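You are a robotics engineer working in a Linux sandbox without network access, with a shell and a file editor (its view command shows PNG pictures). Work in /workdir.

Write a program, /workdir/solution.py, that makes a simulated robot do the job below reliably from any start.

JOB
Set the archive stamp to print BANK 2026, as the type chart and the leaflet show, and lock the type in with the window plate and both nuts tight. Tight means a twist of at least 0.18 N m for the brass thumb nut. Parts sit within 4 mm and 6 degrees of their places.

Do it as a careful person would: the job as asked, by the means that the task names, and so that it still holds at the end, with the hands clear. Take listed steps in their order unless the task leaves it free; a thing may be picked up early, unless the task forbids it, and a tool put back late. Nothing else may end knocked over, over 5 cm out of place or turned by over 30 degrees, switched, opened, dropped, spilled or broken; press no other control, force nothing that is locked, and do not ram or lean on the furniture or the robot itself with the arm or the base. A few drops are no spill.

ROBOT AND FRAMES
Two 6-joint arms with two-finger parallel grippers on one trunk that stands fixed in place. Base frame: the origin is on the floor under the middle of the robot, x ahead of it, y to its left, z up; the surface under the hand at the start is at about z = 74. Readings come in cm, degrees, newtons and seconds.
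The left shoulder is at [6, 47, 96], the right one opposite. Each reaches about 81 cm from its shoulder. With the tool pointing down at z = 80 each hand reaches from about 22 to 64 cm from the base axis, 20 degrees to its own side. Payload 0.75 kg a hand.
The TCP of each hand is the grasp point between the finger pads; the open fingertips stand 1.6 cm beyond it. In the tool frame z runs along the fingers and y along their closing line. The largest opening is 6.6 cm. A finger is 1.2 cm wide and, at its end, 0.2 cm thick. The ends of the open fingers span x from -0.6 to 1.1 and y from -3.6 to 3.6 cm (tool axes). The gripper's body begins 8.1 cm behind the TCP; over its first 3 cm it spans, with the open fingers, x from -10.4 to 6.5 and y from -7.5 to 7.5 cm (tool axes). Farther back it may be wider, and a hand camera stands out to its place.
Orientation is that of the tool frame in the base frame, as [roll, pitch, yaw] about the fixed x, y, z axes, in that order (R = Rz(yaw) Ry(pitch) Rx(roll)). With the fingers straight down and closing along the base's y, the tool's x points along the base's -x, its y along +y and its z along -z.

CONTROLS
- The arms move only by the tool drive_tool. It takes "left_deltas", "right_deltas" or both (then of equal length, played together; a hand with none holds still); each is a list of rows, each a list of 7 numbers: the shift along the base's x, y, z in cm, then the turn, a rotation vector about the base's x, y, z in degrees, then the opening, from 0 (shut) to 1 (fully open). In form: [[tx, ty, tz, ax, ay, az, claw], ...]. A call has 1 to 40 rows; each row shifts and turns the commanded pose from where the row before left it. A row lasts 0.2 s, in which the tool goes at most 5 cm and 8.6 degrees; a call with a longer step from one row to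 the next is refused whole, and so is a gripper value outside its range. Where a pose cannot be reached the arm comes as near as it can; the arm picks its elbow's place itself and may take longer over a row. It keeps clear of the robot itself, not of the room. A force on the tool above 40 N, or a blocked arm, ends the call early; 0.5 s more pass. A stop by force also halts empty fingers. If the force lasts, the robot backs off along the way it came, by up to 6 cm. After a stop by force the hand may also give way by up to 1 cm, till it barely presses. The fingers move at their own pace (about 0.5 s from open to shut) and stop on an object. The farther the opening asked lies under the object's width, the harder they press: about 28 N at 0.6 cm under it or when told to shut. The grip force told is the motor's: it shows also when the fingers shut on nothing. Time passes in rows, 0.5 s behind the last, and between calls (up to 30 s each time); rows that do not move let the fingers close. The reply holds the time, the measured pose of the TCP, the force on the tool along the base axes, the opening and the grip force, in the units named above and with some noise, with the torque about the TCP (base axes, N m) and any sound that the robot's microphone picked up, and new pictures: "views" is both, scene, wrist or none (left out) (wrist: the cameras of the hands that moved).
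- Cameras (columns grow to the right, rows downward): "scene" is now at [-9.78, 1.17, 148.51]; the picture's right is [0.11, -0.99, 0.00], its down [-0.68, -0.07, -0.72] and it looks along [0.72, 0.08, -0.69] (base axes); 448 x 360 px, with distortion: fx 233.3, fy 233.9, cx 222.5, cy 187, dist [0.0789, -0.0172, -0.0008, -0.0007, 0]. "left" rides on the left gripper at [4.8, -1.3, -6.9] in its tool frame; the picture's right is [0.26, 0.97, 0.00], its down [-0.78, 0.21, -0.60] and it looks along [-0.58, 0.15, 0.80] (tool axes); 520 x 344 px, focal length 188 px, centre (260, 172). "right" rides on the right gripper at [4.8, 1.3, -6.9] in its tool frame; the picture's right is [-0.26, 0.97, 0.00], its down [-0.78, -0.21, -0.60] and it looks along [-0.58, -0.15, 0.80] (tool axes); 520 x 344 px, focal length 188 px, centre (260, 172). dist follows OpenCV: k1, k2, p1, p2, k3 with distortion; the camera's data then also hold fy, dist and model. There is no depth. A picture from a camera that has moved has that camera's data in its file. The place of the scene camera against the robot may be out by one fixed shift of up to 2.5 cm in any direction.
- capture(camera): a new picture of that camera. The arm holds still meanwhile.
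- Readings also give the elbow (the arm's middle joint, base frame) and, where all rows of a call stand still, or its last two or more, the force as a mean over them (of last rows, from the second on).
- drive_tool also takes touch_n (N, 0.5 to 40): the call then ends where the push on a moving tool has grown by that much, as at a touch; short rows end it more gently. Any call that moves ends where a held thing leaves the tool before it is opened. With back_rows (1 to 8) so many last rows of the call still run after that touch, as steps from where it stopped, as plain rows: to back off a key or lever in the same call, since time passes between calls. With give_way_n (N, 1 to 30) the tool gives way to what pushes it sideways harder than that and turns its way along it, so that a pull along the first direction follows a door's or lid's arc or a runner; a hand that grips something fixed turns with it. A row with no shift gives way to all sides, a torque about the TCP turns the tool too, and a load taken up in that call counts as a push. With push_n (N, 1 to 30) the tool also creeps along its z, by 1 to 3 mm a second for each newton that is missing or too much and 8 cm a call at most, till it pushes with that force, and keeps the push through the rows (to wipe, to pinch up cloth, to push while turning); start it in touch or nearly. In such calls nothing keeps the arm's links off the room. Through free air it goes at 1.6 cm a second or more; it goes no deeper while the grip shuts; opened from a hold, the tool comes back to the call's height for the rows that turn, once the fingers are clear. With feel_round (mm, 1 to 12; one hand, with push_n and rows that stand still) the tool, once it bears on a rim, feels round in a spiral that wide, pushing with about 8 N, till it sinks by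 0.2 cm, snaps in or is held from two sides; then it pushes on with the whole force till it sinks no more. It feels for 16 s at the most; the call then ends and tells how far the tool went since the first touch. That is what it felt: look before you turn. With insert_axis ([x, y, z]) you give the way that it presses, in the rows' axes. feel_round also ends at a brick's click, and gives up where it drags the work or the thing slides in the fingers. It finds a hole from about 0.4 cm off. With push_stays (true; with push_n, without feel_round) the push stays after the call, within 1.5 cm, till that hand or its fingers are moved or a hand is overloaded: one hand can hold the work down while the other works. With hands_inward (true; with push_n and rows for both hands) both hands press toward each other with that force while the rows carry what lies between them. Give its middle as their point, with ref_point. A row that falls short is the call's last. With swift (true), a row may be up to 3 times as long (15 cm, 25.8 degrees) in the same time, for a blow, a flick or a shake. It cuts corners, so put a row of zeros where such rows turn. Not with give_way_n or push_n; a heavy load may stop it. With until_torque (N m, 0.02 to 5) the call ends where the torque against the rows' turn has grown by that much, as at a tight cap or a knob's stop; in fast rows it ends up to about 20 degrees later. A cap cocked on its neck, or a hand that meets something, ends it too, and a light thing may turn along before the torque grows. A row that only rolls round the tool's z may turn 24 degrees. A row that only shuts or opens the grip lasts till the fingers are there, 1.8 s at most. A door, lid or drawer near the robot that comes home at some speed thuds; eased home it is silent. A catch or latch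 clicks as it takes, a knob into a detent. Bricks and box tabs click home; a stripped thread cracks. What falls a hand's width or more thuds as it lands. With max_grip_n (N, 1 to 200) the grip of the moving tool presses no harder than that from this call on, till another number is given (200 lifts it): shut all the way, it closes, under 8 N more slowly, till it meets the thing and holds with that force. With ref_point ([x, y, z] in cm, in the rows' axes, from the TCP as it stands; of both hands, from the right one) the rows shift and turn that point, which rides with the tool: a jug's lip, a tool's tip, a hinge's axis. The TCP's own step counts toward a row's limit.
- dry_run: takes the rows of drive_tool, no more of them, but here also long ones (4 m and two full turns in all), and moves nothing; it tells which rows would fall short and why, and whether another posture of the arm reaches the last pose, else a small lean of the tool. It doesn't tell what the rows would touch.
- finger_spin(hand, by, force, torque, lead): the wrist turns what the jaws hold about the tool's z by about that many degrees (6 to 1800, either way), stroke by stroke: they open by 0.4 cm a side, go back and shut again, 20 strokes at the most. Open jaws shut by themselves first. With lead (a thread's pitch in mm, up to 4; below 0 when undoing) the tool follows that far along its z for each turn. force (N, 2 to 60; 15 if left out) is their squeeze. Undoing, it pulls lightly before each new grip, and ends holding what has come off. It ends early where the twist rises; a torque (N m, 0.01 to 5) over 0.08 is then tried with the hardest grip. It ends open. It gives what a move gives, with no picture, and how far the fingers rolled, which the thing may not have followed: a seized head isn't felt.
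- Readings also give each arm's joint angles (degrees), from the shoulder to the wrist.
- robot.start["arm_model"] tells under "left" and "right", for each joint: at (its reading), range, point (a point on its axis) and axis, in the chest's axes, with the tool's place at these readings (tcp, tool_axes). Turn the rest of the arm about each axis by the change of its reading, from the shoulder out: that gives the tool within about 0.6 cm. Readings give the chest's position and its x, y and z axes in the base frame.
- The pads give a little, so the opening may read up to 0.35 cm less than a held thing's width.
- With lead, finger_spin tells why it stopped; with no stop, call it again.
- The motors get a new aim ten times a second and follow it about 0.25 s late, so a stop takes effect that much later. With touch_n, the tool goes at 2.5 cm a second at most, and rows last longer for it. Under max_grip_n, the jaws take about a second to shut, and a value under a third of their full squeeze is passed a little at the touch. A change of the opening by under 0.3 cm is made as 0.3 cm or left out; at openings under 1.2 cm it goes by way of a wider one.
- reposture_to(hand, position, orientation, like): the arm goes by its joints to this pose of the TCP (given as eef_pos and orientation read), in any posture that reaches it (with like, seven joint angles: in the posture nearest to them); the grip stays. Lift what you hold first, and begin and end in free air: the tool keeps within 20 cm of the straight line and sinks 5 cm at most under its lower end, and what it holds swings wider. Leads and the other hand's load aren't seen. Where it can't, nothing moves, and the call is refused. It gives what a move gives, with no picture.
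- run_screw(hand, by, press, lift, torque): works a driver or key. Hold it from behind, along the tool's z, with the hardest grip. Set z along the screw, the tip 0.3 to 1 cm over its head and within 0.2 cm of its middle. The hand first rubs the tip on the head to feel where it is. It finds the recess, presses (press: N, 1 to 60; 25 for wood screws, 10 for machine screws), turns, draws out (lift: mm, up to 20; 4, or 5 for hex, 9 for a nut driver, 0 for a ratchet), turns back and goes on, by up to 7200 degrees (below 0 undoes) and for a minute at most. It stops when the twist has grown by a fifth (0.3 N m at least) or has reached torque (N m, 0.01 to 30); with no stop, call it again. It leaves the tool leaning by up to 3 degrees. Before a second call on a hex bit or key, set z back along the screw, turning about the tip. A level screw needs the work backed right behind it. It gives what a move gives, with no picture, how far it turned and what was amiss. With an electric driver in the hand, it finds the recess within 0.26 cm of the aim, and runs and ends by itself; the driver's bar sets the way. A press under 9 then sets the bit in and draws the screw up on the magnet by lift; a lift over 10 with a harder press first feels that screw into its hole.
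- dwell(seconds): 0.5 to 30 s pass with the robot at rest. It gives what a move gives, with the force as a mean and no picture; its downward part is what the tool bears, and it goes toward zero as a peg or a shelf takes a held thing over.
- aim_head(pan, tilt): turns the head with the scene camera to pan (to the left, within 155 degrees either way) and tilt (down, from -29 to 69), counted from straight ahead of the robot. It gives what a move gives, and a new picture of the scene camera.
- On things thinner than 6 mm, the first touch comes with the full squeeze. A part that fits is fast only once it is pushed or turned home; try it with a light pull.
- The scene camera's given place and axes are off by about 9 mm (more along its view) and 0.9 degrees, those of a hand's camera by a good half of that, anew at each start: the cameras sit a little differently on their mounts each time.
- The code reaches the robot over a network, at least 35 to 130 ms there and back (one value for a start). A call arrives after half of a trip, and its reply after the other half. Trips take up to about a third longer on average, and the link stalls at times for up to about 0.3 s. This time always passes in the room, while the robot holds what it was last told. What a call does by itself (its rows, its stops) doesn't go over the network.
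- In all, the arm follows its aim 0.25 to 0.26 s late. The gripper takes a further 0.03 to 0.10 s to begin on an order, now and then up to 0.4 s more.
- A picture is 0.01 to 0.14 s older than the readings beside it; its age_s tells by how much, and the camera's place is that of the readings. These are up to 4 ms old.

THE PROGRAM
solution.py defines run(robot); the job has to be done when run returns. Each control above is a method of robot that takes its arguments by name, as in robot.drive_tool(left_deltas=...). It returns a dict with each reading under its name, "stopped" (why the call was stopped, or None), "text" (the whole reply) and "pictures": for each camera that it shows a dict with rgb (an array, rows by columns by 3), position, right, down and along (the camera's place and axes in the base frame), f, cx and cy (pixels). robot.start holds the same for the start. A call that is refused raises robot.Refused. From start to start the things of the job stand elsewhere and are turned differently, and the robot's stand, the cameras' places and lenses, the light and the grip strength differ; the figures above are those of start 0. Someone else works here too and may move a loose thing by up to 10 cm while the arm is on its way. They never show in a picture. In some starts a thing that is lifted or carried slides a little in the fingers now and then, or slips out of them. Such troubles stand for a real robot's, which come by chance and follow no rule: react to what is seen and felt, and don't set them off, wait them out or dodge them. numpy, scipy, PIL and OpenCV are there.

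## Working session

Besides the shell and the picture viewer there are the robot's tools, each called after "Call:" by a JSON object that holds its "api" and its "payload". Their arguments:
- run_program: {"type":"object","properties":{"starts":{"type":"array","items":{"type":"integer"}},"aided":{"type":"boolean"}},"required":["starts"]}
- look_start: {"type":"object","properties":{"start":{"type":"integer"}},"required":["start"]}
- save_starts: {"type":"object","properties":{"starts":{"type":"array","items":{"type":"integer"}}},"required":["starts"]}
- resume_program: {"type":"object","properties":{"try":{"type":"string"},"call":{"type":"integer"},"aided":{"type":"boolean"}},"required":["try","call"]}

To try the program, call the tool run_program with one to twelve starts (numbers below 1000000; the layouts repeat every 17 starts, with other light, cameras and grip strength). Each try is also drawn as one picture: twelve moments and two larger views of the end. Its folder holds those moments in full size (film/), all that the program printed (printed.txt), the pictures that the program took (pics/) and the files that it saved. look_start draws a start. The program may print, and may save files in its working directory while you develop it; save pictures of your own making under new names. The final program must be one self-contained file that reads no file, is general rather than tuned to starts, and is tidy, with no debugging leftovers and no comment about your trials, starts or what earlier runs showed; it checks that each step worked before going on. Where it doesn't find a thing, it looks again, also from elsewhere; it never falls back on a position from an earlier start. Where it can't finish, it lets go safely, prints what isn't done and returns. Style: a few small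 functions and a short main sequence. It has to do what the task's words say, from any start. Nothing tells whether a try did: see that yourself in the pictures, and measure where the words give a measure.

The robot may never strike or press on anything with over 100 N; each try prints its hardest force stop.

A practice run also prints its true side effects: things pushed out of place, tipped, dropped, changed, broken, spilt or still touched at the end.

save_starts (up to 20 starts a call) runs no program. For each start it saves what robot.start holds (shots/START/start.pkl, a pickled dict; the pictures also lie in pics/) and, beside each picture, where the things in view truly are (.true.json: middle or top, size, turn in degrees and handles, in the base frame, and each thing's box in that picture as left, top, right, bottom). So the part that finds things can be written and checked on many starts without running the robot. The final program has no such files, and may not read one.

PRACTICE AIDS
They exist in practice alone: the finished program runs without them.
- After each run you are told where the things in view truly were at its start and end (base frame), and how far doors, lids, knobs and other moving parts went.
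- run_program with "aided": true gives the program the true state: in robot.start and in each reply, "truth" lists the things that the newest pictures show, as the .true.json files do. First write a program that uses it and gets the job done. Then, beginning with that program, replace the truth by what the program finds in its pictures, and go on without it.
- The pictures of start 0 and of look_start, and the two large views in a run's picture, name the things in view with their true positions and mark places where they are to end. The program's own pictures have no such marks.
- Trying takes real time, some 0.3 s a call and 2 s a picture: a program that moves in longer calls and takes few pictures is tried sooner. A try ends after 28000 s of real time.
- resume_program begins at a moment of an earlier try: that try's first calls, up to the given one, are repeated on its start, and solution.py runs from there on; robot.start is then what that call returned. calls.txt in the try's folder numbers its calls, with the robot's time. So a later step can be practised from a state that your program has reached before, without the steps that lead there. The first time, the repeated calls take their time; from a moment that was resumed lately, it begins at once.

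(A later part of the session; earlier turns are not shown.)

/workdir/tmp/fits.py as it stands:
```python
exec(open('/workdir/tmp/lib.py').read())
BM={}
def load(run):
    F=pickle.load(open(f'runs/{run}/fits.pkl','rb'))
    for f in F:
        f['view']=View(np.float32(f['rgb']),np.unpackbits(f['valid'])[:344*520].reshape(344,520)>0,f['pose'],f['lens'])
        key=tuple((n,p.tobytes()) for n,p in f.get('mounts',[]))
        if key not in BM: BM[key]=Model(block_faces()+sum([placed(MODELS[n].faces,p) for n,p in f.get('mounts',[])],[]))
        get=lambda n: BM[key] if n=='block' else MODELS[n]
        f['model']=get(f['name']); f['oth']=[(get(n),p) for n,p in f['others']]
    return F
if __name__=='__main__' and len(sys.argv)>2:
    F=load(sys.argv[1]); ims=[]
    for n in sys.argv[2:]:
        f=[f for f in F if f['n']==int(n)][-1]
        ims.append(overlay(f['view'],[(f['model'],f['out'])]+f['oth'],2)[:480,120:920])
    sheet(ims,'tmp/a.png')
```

```bash
cd /workdir && cat src/c_vision.py src/c_where.py; ls runs | tail -20; cat tmp/sub.py
```

```text
# ---------------------------------------------------------------- seeing: draw a model, compare it with the picture

CHANNELS = np.float32([[.2, .2, .2], [1, 0, -1], [.5, -1, .5]]).T  # brightness and two colour differences


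def blur(image, sigma):
    return cv2.GaussianBlur(image, (0, 0), sigma)


def grow(image, size):
    return cv2.dilate(image.astype(np.float32), np.ones((size, size)))


def in_front(corners, near=1.5):
    """The part of a polygon that lies before the lens."""
    kept = []
    for a, b in zip(np.roll(corners, 1, 0), corners):
        if (a[2] < near) != (b[2] < near):
            kept.append(a + (b - a) * (near - a[2]) / (b[2] - a[2]))
        if b[2] >= near:
            kept.append(b)
    return np.reshape(kept, (-1, 3))


def inside(corners, width, height):
    """Mask of the pixels whose middles lie in a polygon."""
    following, rows = np.roll(corners, 1, 0), np.arange(height)[:, None]
    row, edge = np.nonzero((corners[:, 1] <= rows) != (following[:, 1] <= rows))
    a, b = corners[edge], following[edge]
    column = a[:, 0] + (row - a[:, 1]) * (b[:, 0] - a[:, 0]) / (b[:, 1] - a[:, 1])
    cuts = np.sort(row * width + np.clip(np.ceil(column), 0, width).astype(int))
    return np.repeat(np.arange(len(cuts) + 1) % 2 == 1, np.diff(np.r_[0, cuts, width * height])).reshape(height, width)


class View:
    """A picture, the mask of its usable pixels, and the pose and lens (f, cx, cy) of its camera."""

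    def __init__(self, rgb, valid, pose, lens):
        self.rgb, self.valid, self.pose, self.lens = rgb, valid, pose, np.array(lens)
        self.size = np.array(valid.shape[::-1])

    def pixel(self, points):
        local = apply(inv(self.pose), points)
        return local[..., :2] / np.maximum(local[..., 2:], .5) * self.lens[0] + self.lens[1:]

    def ray(self, u, v):
        f, cx, cy = self.lens
        return np.stack([(u - cx) / f, (v - cy) / f, np.ones_like(u)], -1)

    def rays(self):
        return self.ray(*np.indices(self.valid.shape)[::-1])

    def sample(self, points):
        """The colours at a grid of points, and which of them are usable."""
        pixels = np.float32(self.pixel(points))
        rgb, valid = (cv2.remap(np.float32(a), pixels, None, cv2.INTER_LINEAR) for a in (self.rgb, self.valid))
        return rgb, valid > .99

    def shows(self, points):
        """The share of the points that fall on usable pixels."""
        return self.sample(points[None])[1].mean()

    def crop(self, points, step):
        """The surroundings of the points, shrunk by the factor step."""
        pixels = self.pixel(points)
        low = np.clip(pixels.min(0) - 7 * step, 0, self.size - 4 * step).astype(int)
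        size = np.maximum((np.minimum(pixels.max(0) + 7 * step, self.size) - low) // step, 4).astype(int)
        part = np.s_[low[1]:low[1] + size[1] * step, low[0]:low[0] + size[0] * step]
        rgb, valid = (cv2.resize(np.float32(a[part]), size, interpolation=cv2.INTER_AREA) for a in (self.rgb, self.valid))
        return View(rgb, valid > .99, self.pose, (self.lens + np.r_[0, .5 - low]) / step - (0, .5, .5))

    def overhead(self, middle, half, scale):
        """The square round a point, as if the camera looked straight down; scale is in pixels per cm."""
        pose, side = frame(self.pose[:3, 3], turn((180, 0, 0))), 2 * int(half * scale) + 1
        x, y, depth = apply(inv(pose), middle) * scale
        top = View(None, np.zeros((side, side)), pose, (depth, side // 2 - x, side // 2 - y))
        top.rgb, top.valid = self.sample(apply(pose, top.rays() * depth / scale))
        return top

    def draw(self, bodies, zoom):
        """For each pixel of the zoomed picture, the number of the face there (0: none) and its inverse depth."""
        size, (f, cx, cy) = self.size * zoom, (self.lens + (0, .5, .5)) * zoom - (0, .5, .5)
        faces, nearness = np.zeros(size[::-1], np.int32), np.zeros(size[::-1], np.float32)
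        across, down = np.float32((np.arange(size[0]) - cx) / f), np.float32((np.arange(size[1]) - cy) / f)
        number = 1
        for model, pose in bodies:
            local = inv(self.pose) @ pose
            points, normals = apply(local, model.points), model.normals @ local[:3, :3].T
            offsets = (normals * points[model.starts[:-1]]).sum(1)
            for i in np.flatnonzero(offsets < -.02):
                corners = points[model.starts[i]:model.starts[i + 1]]
                corners = corners if corners[:, 2].min() > 1.5 else in_front(corners)
                if len(corners) < 3:
                    continue
                pixels = corners[:, :2] / corners[:, 2:] * f + (cx, cy)
                (u0, v0), (u1, v1) = np.clip([pixels.min(0), pixels.max(0) + 2], 0, size).astype(int)
                if u0 < u1 and v0 < v1:
                    a, b, c = np.float32(normals[i] / offsets[i])
                    near = np.minimum(a * across[u0:u1] + (b * down[v0:v1, None] + c), np.float32(1 / corners[:, 2].min()))
                    hit = inside(pixels - (u0, v0), u1 - u0, v1 - v0) & (near > nearness[v0:v1, u0:u1])
                    np.copyto(nearness[v0:v1, u0:u1], near, where=hit)
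                    faces[v0:v1, u0:u1][hit] = number + i
            number += len(offsets)
        return faces, nearness

    def paint(self, faces, colours):
        return blur(cv2.resize(colours[faces], self.size, interpolation=cv2.INTER_AREA), .7)

    def detail(self, rgb):
        """Edges and fine marks, without the slow changes of light and shadow."""
        weight = np.float32(self.valid)
        fine, coarse = (blur(rgb * weight[..., None], s) / (blur(weight, s)[..., None] + 1e-3) for s in (.7, 2.5))
        return (fine - coarse) @ CHANNELS * weight[..., None]


def palette(bodies):
    return np.concatenate([np.float32([TABLE])] + [model.colours for model, _ in bodies])


def compare(view, bodies, colours, recolour):
    """How well the first body matches the view, and the normal equations for a step of its pose."""
    model, pose = bodies[0]
    faces, nearness = view.draw(bodies, 3)
    middles, nearness = faces[1::3, 1::3], nearness[1::3, 1::3]
    if recolour:
        miss, numbers = (view.rgb - view.paint(faces, colours))[view.valid], middles[view.valid]
        sums = np.stack([np.bincount(numbers, channel, len(colours)) for channel in miss.T], 1)
        colours += (sums + 3 * (palette(bodies) - colours)) / (np.bincount(numbers, minlength=len(colours)) + 3)[:, None]
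    drawn, seen = view.detail(view.paint(faces, colours)), view.detail(view.rgb)
    own = (middles > 0) & (middles <= len(model.colours))
    near, blocked = grow(nearness * own, 5), grow(nearness * ~own, 7)
    across, down = (cv2.Scharr(drawn, -1, *order, scale=1 / 32) for order in ((1, 0), (0, 1)))
    used = (blocked < near * 1.02) & (grow(~view.valid, 3) == 0) & ((across ** 2 + down ** 2 + drawn ** 2).sum(2) > 1)
    allowed = 20 + (.5 if recolour else 3) * blur((drawn ** 2).sum(2), 1.5)
    weight = 1 / (1 + blur(((seen - drawn) ** 2).sum(2), 1) / allowed)[used] / 400
    across, down, near, seen, drawn = across[used], down[used], near[used], seen[used], drawn[used]
    rays, local = view.ray(*np.nonzero(used)[::-1]), inv(view.pose) @ pose
    shifts = np.stack([-across, -down, across * rays[:, :1] + down * rays[:, 1:2]], 2) @ local[:3, :3]
    shifts *= view.lens[0] * near[:, None, None]
    turns = np.radians(np.cross(apply(inv(local), rays / near[:, None])[:, None], shifts))
    slopes = np.concatenate([shifts, turns], 2).reshape(-1, 6)
    weighted = slopes.T * np.repeat(weight, 3)
    score = (seen * drawn).sum() / np.sqrt(((seen ** 2).sum() + 500) * ((drawn ** 2).sum() + 500))
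    return score, weighted @ slopes, weighted @ (seen - drawn).ravel()


def fit(view, model, guess, slack, others=(), steps=(2, 1), start=None, recolour=True):
    """The score and pose of the best match near the guess; slack is how far that may be off, in the model's axes."""
    pose, prior = guess if start is None else start, np.diag(np.power(slack, -2.))
    for step in steps:
        part, colours = view.crop(apply(pose, model.points), step), palette([(model, pose), *others])
        for count in range(8):
            score, curvature, slope = compare(part, [(model, pose), *others], colours, recolour and step <= 2)
            change = np.linalg.solve(curvature + prior, slope + prior @ gap(np.eye(4), inv(pose) @ guess))
            pose = pose @ moved(np.eye(4), change)
            if count and change @ curvature @ change < .3:
                break
    return score, pose


def best(matches):
    return max(matches, key=lambda match: match[0])


def search(view, parts, guesses, reach, scale):
    """Slide each guess over the table to its best match. Returns the scores and poses, the best first."""
    points = np.concatenate([apply(guesses[0] @ offset, model.points) for model, offset in parts])
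    middle = (points.min(0) + points.max(0)) / 2
    half = norm(points - middle, axis=1).max() + 4 / scale
    stamp, area = view.overhead(middle, half, scale), view.overhead(middle, half + reach, scale)
    stamp.valid[:], seen, found = True, area.detail(area.rgb), []
    for guess in guesses:
        bodies = [(model, guess @ offset) for model, offset in parts]
        faces = stamp.draw(bodies, 2)[0]
        drawn = stamp.detail(stamp.paint(faces, palette(bodies)))
        energy = cv2.matchTemplate((seen ** 2).sum(2), grow(faces[::2, ::2] > 0, 5), cv2.TM_CCORR)
        scores = cv2.matchTemplate(seen, drawn, cv2.TM_CCORR) / np.sqrt((energy + .1 * (drawn ** 2).sum()) * (drawn ** 2).sum())
        _, score, _, place = cv2.minMaxLoc(scores)
        x, y = (np.array(place) - len(scores) // 2) / scale
        found.append((score, at(x, -y) @ guess))
    return sorted(found, key=lambda match: -match[0])


def hand_view(picture, pose):
    """The view of a hand's camera, with the colours scaled so that the table has its usual one."""
    rgb = np.float32(picture['rgb'])
    table = np.median(rgb[(rgb[..., 2] > 1.1 * rgb[..., 0]) & (rgb[..., 2] > 50)], 0)
    lens = picture['f'], picture['cx'] - .5, picture['cy'] - .5
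    return View(rgb * np.float32(TABLE / table), np.ones(rgb.shape[:2], bool), pose, lens)


def told_camera(picture):
    axes = Rotation.from_matrix(np.c_[picture['right'], picture['down'], picture['along']])
    return frame(picture['position'], axes.as_matrix())


def true_mount(picture, told_mount, width):
    """Where a camera sits on its tool, judged by where it shows the fingertips."""
    view = hand_view(picture, told_mount)
    light = view.rgb.max(2, keepdims=True)
    dark = np.percentile(light, 25)
    view.rgb = np.float32(BLACK + np.clip((light - dark - 8) / (100 - dark), 0, 1) * np.subtract(TABLE, BLACK))
    pixels, fingers = np.indices(view.valid.shape)[::-1].transpose(1, 2, 0), at(.06, .07, .21)
    for steps, radius in (((8, 4), 90), ((4, 2), 65), ((2, 1), 55)):
        tips = view.pixel(apply(fingers, [(0, -width / 2, 1.6), (0, width / 2, 1.6)]))
        view.valid = norm(pixels[:, :, None] - tips, axis=3).min(2) < radius
        _, fingers = fit(view, Model(finger_faces(width)), fingers, (.6, .6, .6, .1, .1, .1), steps=steps, recolour=False)
    return inv(fingers) @ view.pose


# ---------------------------------------------------------------- finding the things on the table

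MIDDLE = np.array([45, 10, TABLE_Z + 1.5])  # of the part of the table that the hands can reach
LOOSE = (1.5, 1.5, .4, 2, 2, 15)  # how far a thing's guessed pose may be off


class Thing:
    def __init__(self, name, pose, score=0.):
        self.name, self.pose, self.score, self.model = name, pose, score, MODELS[name]

    @property
    def body(self):
        return self.model, self.pose

    @property
    def points(self):
        return apply(self.pose, self.model.points)

    def span(self, grip):
        """How wide the thing is between the fingers of a tool at that pose in its frame."""
        if self.name in WIDTH:
            return 2.2 if abs(grip[0, 1]) > .7 else WIDTH[self.name]
        return 2.6 if self.name == 'nut' else 4.6

    def distance(self, places):
        """From places on the table to the thing's outline."""
        local = apply(inv(self.pose), places)[..., :2]
        return norm(np.maximum(abs(local) - abs(self.model.points[:, :2]).max(0), 0), axis=-1)

    def blocks(self, points, margin=.3):
        """Whether a point lies within the outline of what stands higher than it."""
        local, own = apply(inv(self.pose), points)[:, None], self.model.points
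        beyond = (own[:, 2:] > local[..., 2:] - margin) & (abs(own[:, :2]) > abs(local[..., :2]) - margin)
        return beyond.any(1).all(1).any()


def mosaic(views):
    """One view of the table from far above; each place comes from the camera that stood most nearly over it."""
    total, weights = 0, 1e-6
    for view in views:
        top = view.overhead(MIDDLE, 55, 4)
        weight = (top.valid * blur(np.float32(top.valid), 2) ** 8 / norm(top.rays(), axis=2) ** 10)[..., None]
        total, weights = total + top.rgb * weight, weights + weight
    return View(np.float32(total / weights), weights[..., 0] > 1e-4, at(*MIDDLE + (0, 0, 1000), roll=180), (4000, 220, 220))


def spots(top):
    """Small patches in the mosaic that are less blue than the table round them: their places, and the likely kind."""
    red, green, blue = np.where(top.valid[..., None], top.rgb, np.float32(TABLE)).transpose(2, 0, 1)
    warmth = (red - blue) / (red + blue + 20)
    ground = cv2.morphologyEx(warmth, cv2.MORPH_OPEN, np.ones((23, 23)))
    peaks, places = blur(warmth - ground, 2.5), apply(top.pose, top.rays() * 1000)
    for v, u in zip(*np.nonzero((peaks == grow(peaks, 13)) & (peaks > .03) & (ground < -.07) & (places[..., 0] < 76))):
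        r, g, b = cv2.getRectSubPix(top.rgb, (7, 7), (int(u), int(v))).mean((0, 1))
        yield places[v, u], 'spacer' if peaks[v, u] < .17 else 'nut' if g - b > .4 * (r - b) else 'type'


def read_face(view, pose):
    """The glyph that best matches the face of a type, and how well."""
    x, y = np.mgrid[-1.1:1.11:.1, -.9:.91:.1]
    face = view.sample(apply(pose, np.dstack([x, y, np.full_like(x, 2.6)])))[0][..., 1]
    signs = {name: blur(np.float32(glyph_picture(name)), 8)[10:191:10, 30:171:10] for name in STROKES}
    return max((cv2.matchTemplate(face, sign, cv2.TM_CCOEFF_NORMED).max(), name) for name, sign in signs.items())


def recognise(view, kind, place, others=()):
    """The type, spacer or nut that best explains the view near a place."""
    yaws = {'type': range(0, 360, 15), 'spacer': range(-90, 90, 15), 'nut': [0]}[kind]
    found = []
    for _, pose in search(view, [(MODELS[kind], at())], [at(*place[:2], TABLE_Z, yaw) for yaw in yaws], 1.5, 7)[:3]:
        _, pose = fit(view, MODELS[kind], pose, LOOSE, others, steps=(1,))
        legible, name = read_face(view, pose) if kind == 'type' else (1, kind)
        score, pose = fit(view, MODELS[name], pose, LOOSE, others, steps=(1,), recolour=False)
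        found.append(Thing(name, pose, score * legible * view.shows(apply(pose, MODELS[name].points)) ** .5))
    return max(found, key=lambda thing: thing.score)


def find_things(views):
    top, things = mosaic(views), []
    for name, parts in (('block', [(MODELS['block'], at())]), ('plate', [(MODELS['plate'], at(z=REST_HEIGHT)), (MODELS['rest'], at())])):
        score, pose = search(top, parts, [at(*MIDDLE[:2], TABLE_Z, yaw) for yaw in range(-90, 90, 3)], 35, 3)[0]
        things.append(Thing(name, pose @ parts[0][1], score))
        top.valid &= things[-1].distance(apply(top.pose, top.rays() * 1000)) > (0 if name == 'block' else 1.5)
    for place, kind in spots(top):
        hull = apply(at(*place[:2], TABLE_Z), np.r_[ring(2, 0), ring(1.5, 2.6)])
        nearest = sorted(views, key=lambda view: norm(view.pose[:3, 3] - place) / (view.shows(hull) ** 3 + .01))
        things.append(max((recognise(view, kind, place) for view in nearest[:2]), key=lambda thing: thing.score))
    return things
042_start12
042_start14
042_start15
042_start16
042_start20
042_start21
042_start22
042_start23
042_start24
042_start7
043_start11
043_start3
043_start4
043_start7
043_start8
044_start4
045_start4
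046_start4
047_start4
048_start4
def sub(path, old, new, count=1):
    s=open(path).read(); assert old in s, (path, old); open(path,'w').write(s.replace(old,new,count))
```

```bash
cd /workdir && ls runs/043_start7 | head -30; grep -n "CHECKPOINT\|Trouble" runs/043_start7/dev.txt | head -40; awk '/CHECKPOINT 9/{f=1} f' runs/043_start7/dev.txt | grep -v "   fit\|recognise" | cut -c1-170 | head -90
```

```text
calls.txt
dev.txt
film
film.png
fits.pkl
pics
printed.txt
solution.py
state_0.pkl
state_1.pkl
state_2.pkl
state_3.pkl
state_4.pkl
state_5.pkl
state_6.pkl
state_7.pkl
state_8.pkl
state_9.pkl
survey44.pkl
survey523.pkl
survey567.pkl
survey611.pkl
survey655.pkl
95:[46] CHECKPOINT 0
152:[69] CHECKPOINT 1
225:[106] CHECKPOINT 2
280:[127] CHECKPOINT 3
352:[163] CHECKPOINT 4
407:[184] CHECKPOINT 5
462:[205] CHECKPOINT 6
517:[226] CHECKPOINT 7
590:[263] CHECKPOINT 8
663:[300] CHECKPOINT 9
738:[349] Trouble: the plate does not go down over the studs.
808:[393] Trouble: the plate does not go down over the studs.
877:[426] Trouble: the plate does not go over the type.
963:[478] Trouble: the plate does not go down over the studs.
1033:[523] Trouble: plate was not found.
1100:[567] Trouble: plate is out of reach.
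1167:[611] Trouble: plate was not found.
1234:[655] Trouble: plate was not found.
[300] CHECKPOINT 9
[301]   l to [60.71 24.04 84.10] off [-0.14 0.13 -0.43 0.06 0.44 0.14] w 6.21 sag [-0.03 -1.61 -0.52 0.07 0.15 -0.31] fr [0.13 1.17 0.41 0.11 0.20 0.10]
[302]    error l [1.17 0.27 -0.22 -1.73 4.04 0.48]
[303]   l to [61.34 26.27 80.10] off [0.03 -0.13 0.14 -0.18 0.08 0.03] w 6.21 sag [-0.11 -1.65 -1.10 0.16 0.43 -0.27] fr [0.12 1.17 0.39 0.11 0.19 0.10]
[304]    error l [1.11 0.26 -0.19 -1.60 3.34 0.47]
[305]   l to [61.40 26.30 76.60] off [0.07 0.04 0.24 0.07 -0.44 0.03] w 6.21 sag [-0.08 -1.73 -0.72 0.33 0.12 -0.29] fr [0.12 1.18 0.40 0.12 0.20 0.10]
[306]   l to [61.40 26.30 76.60] off [-0.01 0.08 -0.02 0.24 0.04 0.03] w 6.21 sag [-0.07 -1.52 -0.94 0.22 0.30 -0.22] fr [0.13 1.22 0.36 0.13 0.16 0.10]
[307]    grip 0 4.54
[308]   l to [61.42 26.33 80.07] off [-0.02 0.02 -0.54 0.19 0.58 0.10] w 4.54 sag [-0.07 -1.52 -0.93 0.12 0.25 -0.17] fr [0.13 1.22 0.36 0.15 0.15 0.11]
[309]   l to [45.93 12.76 83.77] off [0.02 -0.10 0.31 -0.53 -0.39 0.14] w 4.54 sag [-0.08 -1.97 -0.52 0.15 0.01 -0.15] fr [0.12 1.32 0.30 0.15 0.10 0.12]
[310]    error l [0.62 0.27 -0.04 -1.19 1.57 0.15]
[311]   l to [45.91 12.57 81.43] off [-0.05 -0.03 -0.28 0.17 0.18 -0.12] w 4.54 sag [-0.07 -1.52 -0.85 0.29 0.41 -0.13] fr [0.12 1.34 0.30 0.14 0.10 0.12]
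[312]   l to [45.91 12.57 81.43] off [-0.01 0.03 0.04 -0.05 -0.11 -0.11] w 4.54 sag [-0.04 -1.70 -0.76 0.28 0.39 -0.14] fr [0.13 1.30 0.30 0.14 0.10 0.11]
[313]    error l [0.56 0.23 -0.12 -1.22 1.60 0.04]
[314]   l to [45.90 12.40 80.33] off [0.12 0.06 0.34 -0.19 -0.12 -0.04] w 4.54 sag [-0.04 -1.62 -0.87 0.26 0.46 -0.19] fr [0.13 1.28 0.30 0.15 0.10 0.11]
[314]   plate [0.35 0.30 1.38 9.00 -1.50] [0.50 0.35 1.75 -1.23 8.95 0.06]
[315]   l to [45.81 11.55 80.47] off [0.17 0.13 0.20 -0.08 -0.21 0.26] w 4.54 sag [-0.04 -1.62 -0.87 0.26 0.46 -0.19] fr [0.13 1.28 0.30 0.15 0.10 0.11]
[315]   plate [0.30 -0.55 1.53 9.00 -1.50] [0.48 -0.43 1.75 -1.15 8.85 0.37]
[316]   l to [45.80 11.75 80.33] off [0.20 -0.09 0.33 -0.48 -0.40 0.05] w 4.54 sag [-0.04 -1.62 -0.87 0.26 0.46 -0.19] fr [0.13 1.28 0.30 0.15 0.10 0.11]
[316]   plate [0.30 -0.32 1.53 9.00] [0.48 -0.44 1.70 -0.04 8.59 0.02]
[317]   l to [45.00 11.79 80.33] off [0.45 0.10 0.37 -0.30 -0.81 0.04] w 4.54 sag [-0.04 -1.62 -0.87 0.26 0.46 -0.19] fr [0.13 1.28 0.30 0.15 0.10 0.11]
[317]   plate [-0.50 -0.32 1.53 9.00] [-0.06 -0.21 1.73 0.14 8.18 0.02]
[318]   l to [44.97 11.89 80.27] off [0.29 -0.03 0.38 -0.16 -0.41 0.01] w 4.54 sag [-0.04 -1.62 -0.87 0.26 0.46 -0.19] fr [0.13 1.28 0.30 0.15 0.10 0.11]
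[318]   plate [-0.35 -0.22 1.28] [-0.06 -0.24 1.66 -0.16 -0.41 0.01]
[319]   l to [45.23 11.98 79.97] off [0.05 -0.11 0.65 -0.26 -0.51 0.01] w 4.54 sag [-0.04 -1.62 -0.87 0.26 0.46 -0.19] fr [0.13 1.28 0.30 0.15 0.10 0.11]
[319]   plate [-0.10 -0.12 0.98] [-0.04 -0.23 1.63 -0.26 -0.51 0.01]
[320]   l to [45.24 12.23 80.32] off [0.06 -0.33 0.30 -0.16 -0.41 -0.09] w 4.54 sag [-0.04 -1.62 -0.87 0.26 0.46 -0.19] fr [0.13 1.28 0.30 0.15 0.10 0.11]
[320]   plate [-0.10 0.13 1.33] [-0.03 -0.20 1.63 -0.16 -0.41 -0.09]
[321]   l to [45.29 12.23 79.97] off [0.01 -0.33 0.66 -0.26 -0.41 -0.09] w 4.54 sag [-0.04 -1.62 -0.87 0.26 0.46 -0.19] fr [0.13 1.28 0.30 0.15 0.10 0.11]
[321]   plate [-0.05 0.13 0.98] [-0.03 -0.20 1.64 -0.26 -0.41 -0.09]
[323]   wiggled [0.03 0.01 1.38]
[324]   l to [45.24 12.23 80.32] off [0.05 -0.03 0.10 0.06 -0.02 -0.09] w 4.54 sag [-0.04 -1.62 -0.87 0.26 0.46 -0.19] fr [0.13 1.28 0.30 0.15 0.10 0.11]
[324]   plate [-0.10 0.13 1.33] [-0.05 0.10 1.42 0.06 -0.02 -0.09]
[325]   l to [45.29 12.23 79.97] off [0.05 -0.07 0.41 -0.06 -0.32 -0.09] w 4.54 sag [-0.04 -1.62 -0.87 0.26 0.46 -0.19] fr [0.13 1.28 0.30 0.15 0.10 0.11]
[325]   plate [-0.05 0.13 0.98] [0.01 0.06 1.38 -0.06 -0.32 -0.09]
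[327]   wiggled [0.02 0.06 1.26]
[328]   l to [45.23 11.98 80.32] off [0.08 0.10 -0.03 0.15 -0.13 -0.09] w 4.54 sag [-0.04 -1.62 -0.87 0.26 0.46 -0.19] fr [0.13 1.28 0.30 0.15 0.10 0.11]
[328]   plate [-0.10 -0.12 1.33] [-0.02 -0.02 1.29 0.15 -0.13 -0.09]
[329]   l to [45.28 11.98 79.97] off [0.12 0.01 0.33 0.05 -0.12 -0.09] w 4.54 sag [-0.04 -1.62 -0.87 0.26 0.46 -0.19] fr [0.13 1.28 0.30 0.15 0.10 0.11]
[329]   plate [-0.05 -0.12 0.98] [0.07 -0.11 1.30 0.05 -0.12 -0.09]
[331]   wiggled [0.12 -0.32 1.21]
[332]   l to [45.25 12.48 80.32] off [0.13 -0.04 0.03 -0.04 -0.02 0.01] w 4.54 sag [-0.04 -1.62 -0.87 0.26 0.46 -0.19] fr [0.13 1.28 0.30 0.15 0.10 0.11]
[332]   plate [-0.10 0.38 1.33] [0.05 0.34 1.35 -0.04 -0.02 0.01]
[333]   l to [45.30 12.48 79.97] off [0.18 -0.04 0.24 -0.16 -0.31 -0.09] w 4.54 sag [-0.04 -1.62 -0.87 0.26 0.46 -0.19] fr [0.13 1.28 0.30 0.15 0.10 0.11]
[333]   plate [-0.05 0.38 0.98] [0.15 0.34 1.22 -0.16 -0.31 -0.09]
[335]   wiggled [0.06 0.48 1.04]
[336]   l to [45.24 12.23 80.32] off [0.11 0.10 -0.12 0.37 0.16 -0.09] w 4.54 sag [-0.04 -1.62 -0.87 0.26 0.46 -0.19] fr [0.13 1.28 0.30 0.15 0.10 0.11]
[336]   plate [-0.10 0.13 1.33] [0.01 0.24 1.19 0.37 0.16 -0.09]
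[337]   l to [45.29 12.23 79.97] off [0.09 -0.01 0.19 0.06 0.08 -0.09] w 4.54 sag [-0.04 -1.62 -0.87 0.26 0.46 -0.19] fr [0.13 1.28 0.30 0.15 0.10 0.11]
[337]   plate [-0.05 0.13 0.98] [0.04 0.12 1.16 0.06 0.08 -0.09]
[339]   wiggled [-0.02 0.13 0.96]
[340]   l to [45.22 11.73 80.32] off [0.14 0.23 -0.21 0.16 -0.02 0.21] w 4.54 sag [-0.04 -1.62 -0.87 0.26 0.46 -0.19] fr [0.13 1.28 0.30 0.15 0.10 0.11]
[340]   plate [-0.10 -0.37 1.33] [0.03 -0.14 1.11 0.16 -0.02 0.21]
[341]   l to [45.27 11.73 79.97] off [0.17 0.06 0.01 0.06 -0.02 0.01] w 4.54 sag [-0.04 -1.62 -0.87 0.26 0.46 -0.19] fr [0.13 1.28 0.30 0.15 0.10 0.11]
[341]   plate [-0.05 -0.37 0.98] [0.11 -0.31 0.98 0.06 -0.02 0.01]
[343]   wiggled [0.10 -0.48 0.88]
[344]   l to [45.41 11.61 79.58] off [0.08 0.02 0.30 -0.04 -0.12 0.01] w 4.54 sag [-0.04 -1.62 -0.87 0.26 0.46 -0.19] fr [0.13 1.28 0.30 0.15 0.10 0.11]
[344]   plate [0.10 -0.48 0.58] [0.16 -0.46 0.88 -0.04 -0.12 0.01]
[346]   wiggled [0.18 -0.56 0.81]
[347]   l to [45.49 11.52 79.50] off [0.09 -0.07 0.30 -0.05 -0.03 -0.39] w 4.54 sag [-0.04 -1.62 -0.87 0.26 0.46 -0.19] fr [0.13 1.28 0.30 0.15 0.10 0.11]
[347]   plate [0.18 -0.56 0.51] [0.23 -0.64 0.81 -0.05 -0.03 -0.39]
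[349]   wiggled [0.33 -0.66 0.54]
[349] Trouble: the plate does not go down over the studs.
[350]   l to [45.67 11.44 83.53] off [0.04 0.14 -0.14 0.20 -0.01 0.09] w 4.35 sag [-0.04 -1.62 -0.87 0.26 0.46 -0.19] fr [0.13 1.28 0.30 0.15 0.10 0.11]
[351]    grip 5.3 5.31
[352]   l to [45.90 12.40 83.73] off [0.25 0.10 0.06 -0.19 -0.22 -0.14] w 4.35 sag [-0.08 -1.65 -0.95 0.19 0.51 -0.16] fr [0.14 1.29 0.32 0.15 0.11 0.12]
[353]    error l [0.46 0.12 -0.08 -0.48 1.50 0.20]
[354]   l to [45.73 11.96 80.53] off [-0.06 0.03 -0.02 0.45 0.03 0.02] w 4.35 sag [-0.28 -1.67 -0.80 0.16 0.59 -0.48] fr [0.13 1.29 0.32 0.15 0.11 0.11]
[355]    error l [0.44 0.12 -0.03 -0.50 1.38 0.36]
[356]   l to [45.70 11.73 79.28] off [0.11 0.05 0.44 -0.26 -0.15 0.11] w 4.35 sag [-0.22 -1.72 -0.72 0.02 0.43 -0.34] fr [0.12 1.27 0.34 0.19 0.14 0.14]
[356]   plate [0.35 0.30 1.38 9.00 -1.50] [0.49 0.33 1.85 -1.32 8.92 0.21]
[357]   l to [45.61 10.88 79.53] off [0.21 0.24 0.20 -0.17 -0.35 0.30] w 4.35 sag [-0.22 -1.72 -0.72 0.02 0.43 -0.34] fr [0.12 1.27 0.34 0.19 0.14 0.14]
[357]   plate [0.30 -0.55 1.63 9.00 -1.50] [0.51 -0.32 1.86 -1.24 8.71 0.40]
[358]   l to [45.60 11.22 79.37] off [0.19 -0.08 0.34 -0.55 -0.24 0.31] w 4.35 sag [-0.22 -1.72 -0.72 0.02 0.43 -0.34] fr [0.12 1.27 0.34 0.19 0.14 0.14]
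[358]   plate [0.30 -0.21 1.63 9.00] [0.47 -0.31 1.81 -0.13 8.75 0.27]
[359]   l to [44.80 11.25 79.37] off [0.42 0.08 0.35 -0.46 -0.54 0.29] w 4.35 sag [-0.22 -1.72 -0.72 0.02 0.43 -0.34] fr [0.12 1.27 0.34 0.19 0.14 0.14]
[359]   plate [-0.50 -0.21 1.63 9.00] [-0.10 -0.11 1.82 -0.04 8.45 0.26]
[360]   l to [44.95 11.35 79.30] off [0.24 -0.03 0.37 -0.38 -0.33 -0.04] w 4.35 sag [-0.22 -1.72 -0.72 0.02 0.43 -0.34] fr [0.12 1.27 0.34 0.19 0.14 0.14]
[360]   plate [-0.35 -0.11 1.38] [-0.11 -0.12 1.75 -0.38 -0.33 -0.04]
[361]   l to [45.20 11.44 79.00] off [0.15 -0.25 0.63 -0.48 -0.53 0.05] w 4.35 sag [-0.22 -1.72 -0.72 0.02 0.43 -0.34] fr [0.12 1.27 0.34 0.19 0.14 0.14]
[361]   plate [-0.10 -0.01 1.08] [0.05 -0.26 1.72 -0.48 -0.53 0.05]
[362]   l to [45.21 11.69 79.35] off [0.06 -0.21 0.28 -0.48 -0.33 -0.24] w 4.35 sag [-0.22 -1.72 -0.72 0.02 0.43 -0.34] fr [0.12 1.27 0.34 0.19 0.14 0.14]
[362]   plate [-0.10 0.24 1.43] [-0.04 0.03 1.72 -0.48 -0.33 -0.24]
[363]   l to [45.26 11.68 79.00] off [0.02 -0.19 0.61 -0.48 -0.33 -0.24] w 4.35 sag [-0.22 -1.72 -0.72 0.02 0.43 -0.34] fr [0.12 1.27 0.34 0.19 0.14 0.14]
[363]   plate [-0.05 0.24 1.08] [-0.03 0.05 1.70 -0.48 -0.33 -0.24]
[365]   wiggled [0.08 0.20 1.34]
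[366]   l to [45.21 11.69 79.35] off [0.06 0.06 0.08 0.03 -0.15 0.06] w 4.22 sag [-0.22 -1.72 -0.72 0.02 0.43 -0.34] fr [0.12 1.27 0.34 0.19 0.14 0.14]
[366]   plate [-0.10 0.24 1.43] [-0.03 0.30 1.50 0.03 -0.15 0.06]
[367]   l to [45.26 11.68 79.00] off [0.07 -0.06 0.29 -0.16 -0.14 0.06] w 4.22 sag [-0.22 -1.72 -0.72 0.02 0.43 -0.34] fr [0.12 1.27 0.34 0.19 0.14 0.14]
[367]   plate [-0.05 0.24 1.08] [0.03 0.18 1.37 -0.16 -0.14 0.06]
```

```bash
cd /workdir && grep -n "   fit" runs/043_start7/dev.txt | sed -n '/\[30[0-9]\]/,$p' | cut -c1-120 | head -30; cat tmp/fr.py; ls runs/043_start7/film; cat runs/043_start7/printed.txt | tail -30 | cut -c1-200
```

```text
648:[300]    fit block 0.81 [0.06 0.06 0.13 -0.01 0.75 -0.05]
649:[300]    fit block 0.81 [0.06 0.06 0.13 -0.01 0.75 -0.05]
650:[300]    fit block 0.21 [-0.49 -0.01 0.03 -0.32 0.20 0.05]
651:[300]    fit block 0.81 [0.06 0.04 0.11 -0.08 0.83 -0.05]
652:[300]    fit block 0.81 [0.06 0.05 0.12 -0.04 0.78 -0.05]
653:[300]    fit block 0.81 [0.07 0.08 0.14 0.04 0.70 -0.05]
654:[300]    fit block 0.81 [0.07 0.09 0.15 0.07 0.65 -0.05]
656:[300]    fit 6 0.93 [-0.06 0.02 0.08 0.07 0.12 0.69]
657:[300]    fit 6 0.93 [-0.35 0.14 -0.00 1.77 0.25 0.85]
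658:[300]    fit 6 0.37 [0.18 0.25 0.16 0.07 0.33 1.91]
659:[300]    fit 6 0.49 [0.05 0.24 0.13 0.87 -1.71 0.04]
660:[300]    fit 6 0.91 [-0.30 0.15 -0.10 2.03 10.66 2.49]
661:[300]    fit 6 0.30 [-0.01 0.23 -0.00 0.73 -0.02 0.09]
665:[302]    fit plate 0.70 [0.31 2.31 -0.09 0.63 -2.38 1.00]
668:[304]    fit plate 0.77 [0.05 0.03 -0.03 -0.23 0.67 -0.21]
675:[310]    fit block 0.89 [0.20 -0.08 -0.12 -0.50 1.75 0.31]
676:[310]    fit block 0.89 [0.20 -0.08 -0.12 -0.50 1.75 0.31]
678:[310]    fit plate 0.79 [-0.01 0.17 0.08 -0.81 0.06 -0.19]
681:[313]    fit block 0.77 [0.07 0.05 0.08 0.03 -0.03 0.11]
682:[313]    fit block 0.77 [0.07 0.05 0.08 0.03 -0.03 0.11]
683:[313]    fit block 0.30 [-0.60 0.12 0.08 0.50 0.04 -0.11]
684:[313]    fit block 0.77 [0.07 0.05 0.08 0.02 -0.02 0.12]
685:[313]    fit block 0.77 [0.07 0.05 0.08 0.04 -0.03 0.11]
686:[313]    fit block 0.77 [0.07 0.05 0.08 0.02 -0.02 0.12]
687:[313]    fit block 0.34 [0.51 0.10 0.09 0.37 -0.00 -0.41]
689:[313]    fit plate 0.77 [-0.00 0.17 0.01 0.00 0.05 -0.02]
742:[353]    fit block 0.92 [0.08 -0.01 -0.01 -0.75 0.07 -0.15]
743:[353]    fit block 0.92 [0.08 -0.01 -0.01 -0.75 0.07 -0.15]
745:[353]    fit plate 0.56 [0.01 0.43 0.93 -0.18 0.45 0.40]
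747:[355]    fit block 0.79 [-0.00 -0.00 -0.05 0.01 0.12 -0.16]
exec(open('tmp/fits.py').read().split('if __name__')[0])
# RUN:n,n -> raw pictures only, small
ims=[]
for a in sys.argv[1:]:
    run,ns=a.split(':'); F=load(run)
    for n in ns.split(','):
        v=[f for f in F if f['n']==int(n)][0]['view']
        r=cv2.resize(np.clip(v.rgb*1.2,0,255).astype(np.uint8)[:280,100:420,::-1],None,fx=1.25,fy=1.25,interpolation=cv2.INTER_CUBIC).copy()
        cv2.putText(r,f'{run[4:]}:{n}',(4,16),0,.55,(0,255,255),1); ims.append(r)
sheet(ims,'tmp/a.png')
00_0s.png
01_35s.png
02_76s.png
03_113s.png
04_167s.png
05_247s.png
06_355s.png
07_492s.png
08_679s.png
09_794s.png
10_930s.png
11_1084s.png
  plate [-0.05 0.12 1.14] [-0.10 -0.31 1.84 -0.59 -0.30 -0.18]
  wiggled [-0.20 -0.25 1.65]
  plate [-0.10 0.12 1.49] [-0.22 -0.25 1.67 -0.69 -0.09 -0.47]
  plate [-0.05 0.12 1.14] [-0.21 -0.26 1.67 -0.58 0.00 -0.37]
  wiggled [-0.19 -0.26 1.66]
  plate [-0.10 -0.13 1.49] [-0.20 -0.27 1.67 -0.17 0.08 -0.27]
  plate [-0.05 -0.13 1.14] [-0.19 -0.29 1.67 0.03 0.07 -0.28]
  wiggled [-0.17 -0.32 1.65]
  plate [-0.10 0.37 1.49] [-0.26 -0.26 1.76 -0.58 -0.10 -0.27]
  plate [-0.05 0.37 1.14] [-0.25 -0.25 1.75 -0.79 -0.19 -0.47]
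  wiggled [-0.26 -0.24 1.65]
  plate [-0.10 0.12 1.49] [-0.26 -0.26 1.68 -0.48 -0.00 -0.37]
  plate [-0.05 0.12 1.14] [-0.24 -0.26 1.67 -0.48 -0.00 -0.37]
  wiggled [-0.22 -0.27 1.65]
  plate [-0.10 -0.38 1.49] [-0.25 -0.30 1.68 0.04 0.17 -0.08]
  plate [-0.05 -0.38 1.14] [-0.21 -0.32 1.68 0.23 -0.04 -0.19]
  wiggled [-0.20 -0.39 1.64]
  plate [-0.10 0.37 1.49] [-0.31 -0.26 1.80 -0.69 -0.39 -0.19]
  plate [-0.05 0.37 1.14] [-0.29 -0.25 1.77 -0.80 -0.39 -0.38]
  wiggled [-0.26 -0.21 1.65]
  plate [-0.10 -0.13 1.49] [-0.26 -0.25 1.68 -0.38 -0.01 -0.27]
  plate [-0.05 -0.13 1.14] [-0.23 -0.26 1.67 -0.27 0.09 -0.17]
  wiggled [-0.20 -0.30 1.65]
Trouble: the plate does not go down over the studs.
Trouble: plate was not found.
Trouble: plate is out of reach.
Trouble: plate was not found.
Trouble: plate was not found.
Not done: the plate, the right nut, the left nut.
cpu 102 s, pictures 168
```

View /workdir/runs/043_start7/film.png

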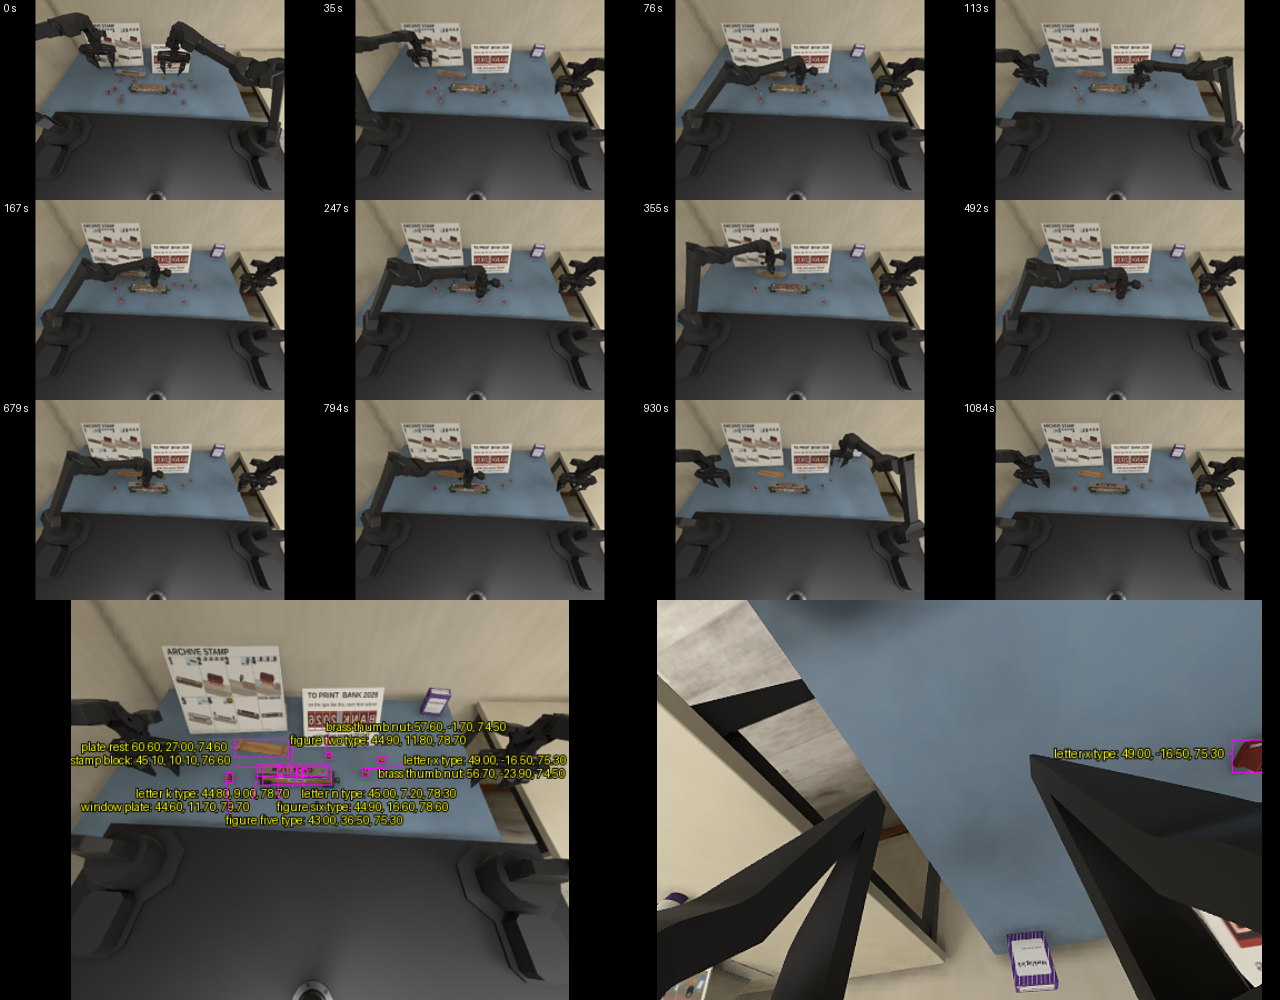

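```bash
cd /workdir && grep "   fit plate" runs/043_start7/dev.txt | cut -c1-120; python tmp/fr.py 043_start7:300,310,313,353,355,397,399,430,432 2>&1 | tail -3
```

```text
[302]    fit plate 0.70 [0.31 2.31 -0.09 0.63 -2.38 1.00]
[304]    fit plate 0.77 [0.05 0.03 -0.03 -0.23 0.67 -0.21]
[310]    fit plate 0.79 [-0.01 0.17 0.08 -0.81 0.06 -0.19]
[313]    fit plate 0.77 [-0.00 0.17 0.01 0.00 0.05 -0.02]
[353]    fit plate 0.56 [0.01 0.43 0.93 -0.18 0.45 0.40]
[355]    fit plate 0.78 [-0.01 0.23 0.19 -1.77 0.82 -0.19]
[397]    fit plate 0.73 [-0.06 0.37 0.44 -0.77 0.04 -0.17]
[402]    fit plate 0.65 [0.03 0.28 0.11 1.37 -0.21 -0.25]
[430]    fit plate 0.76 [-0.04 0.30 -0.03 -0.88 0.30 0.42]
[432]    fit plate 0.76 [0.01 0.05 0.03 -0.40 0.78 0.11]
    v=[f for f in F if f['n']==int(n)][0]['view']
      ~~~~~~~~~~~~~~~~~~~~~~~~~~~~~~~~^^^
IndexError: list index out of range
```

```bash
cd /workdir && python tmp/fr.py 043_start7:300,310,313,353,355,397,402,430,432 2>&1 | tail -3
```

```text
(no output)
```

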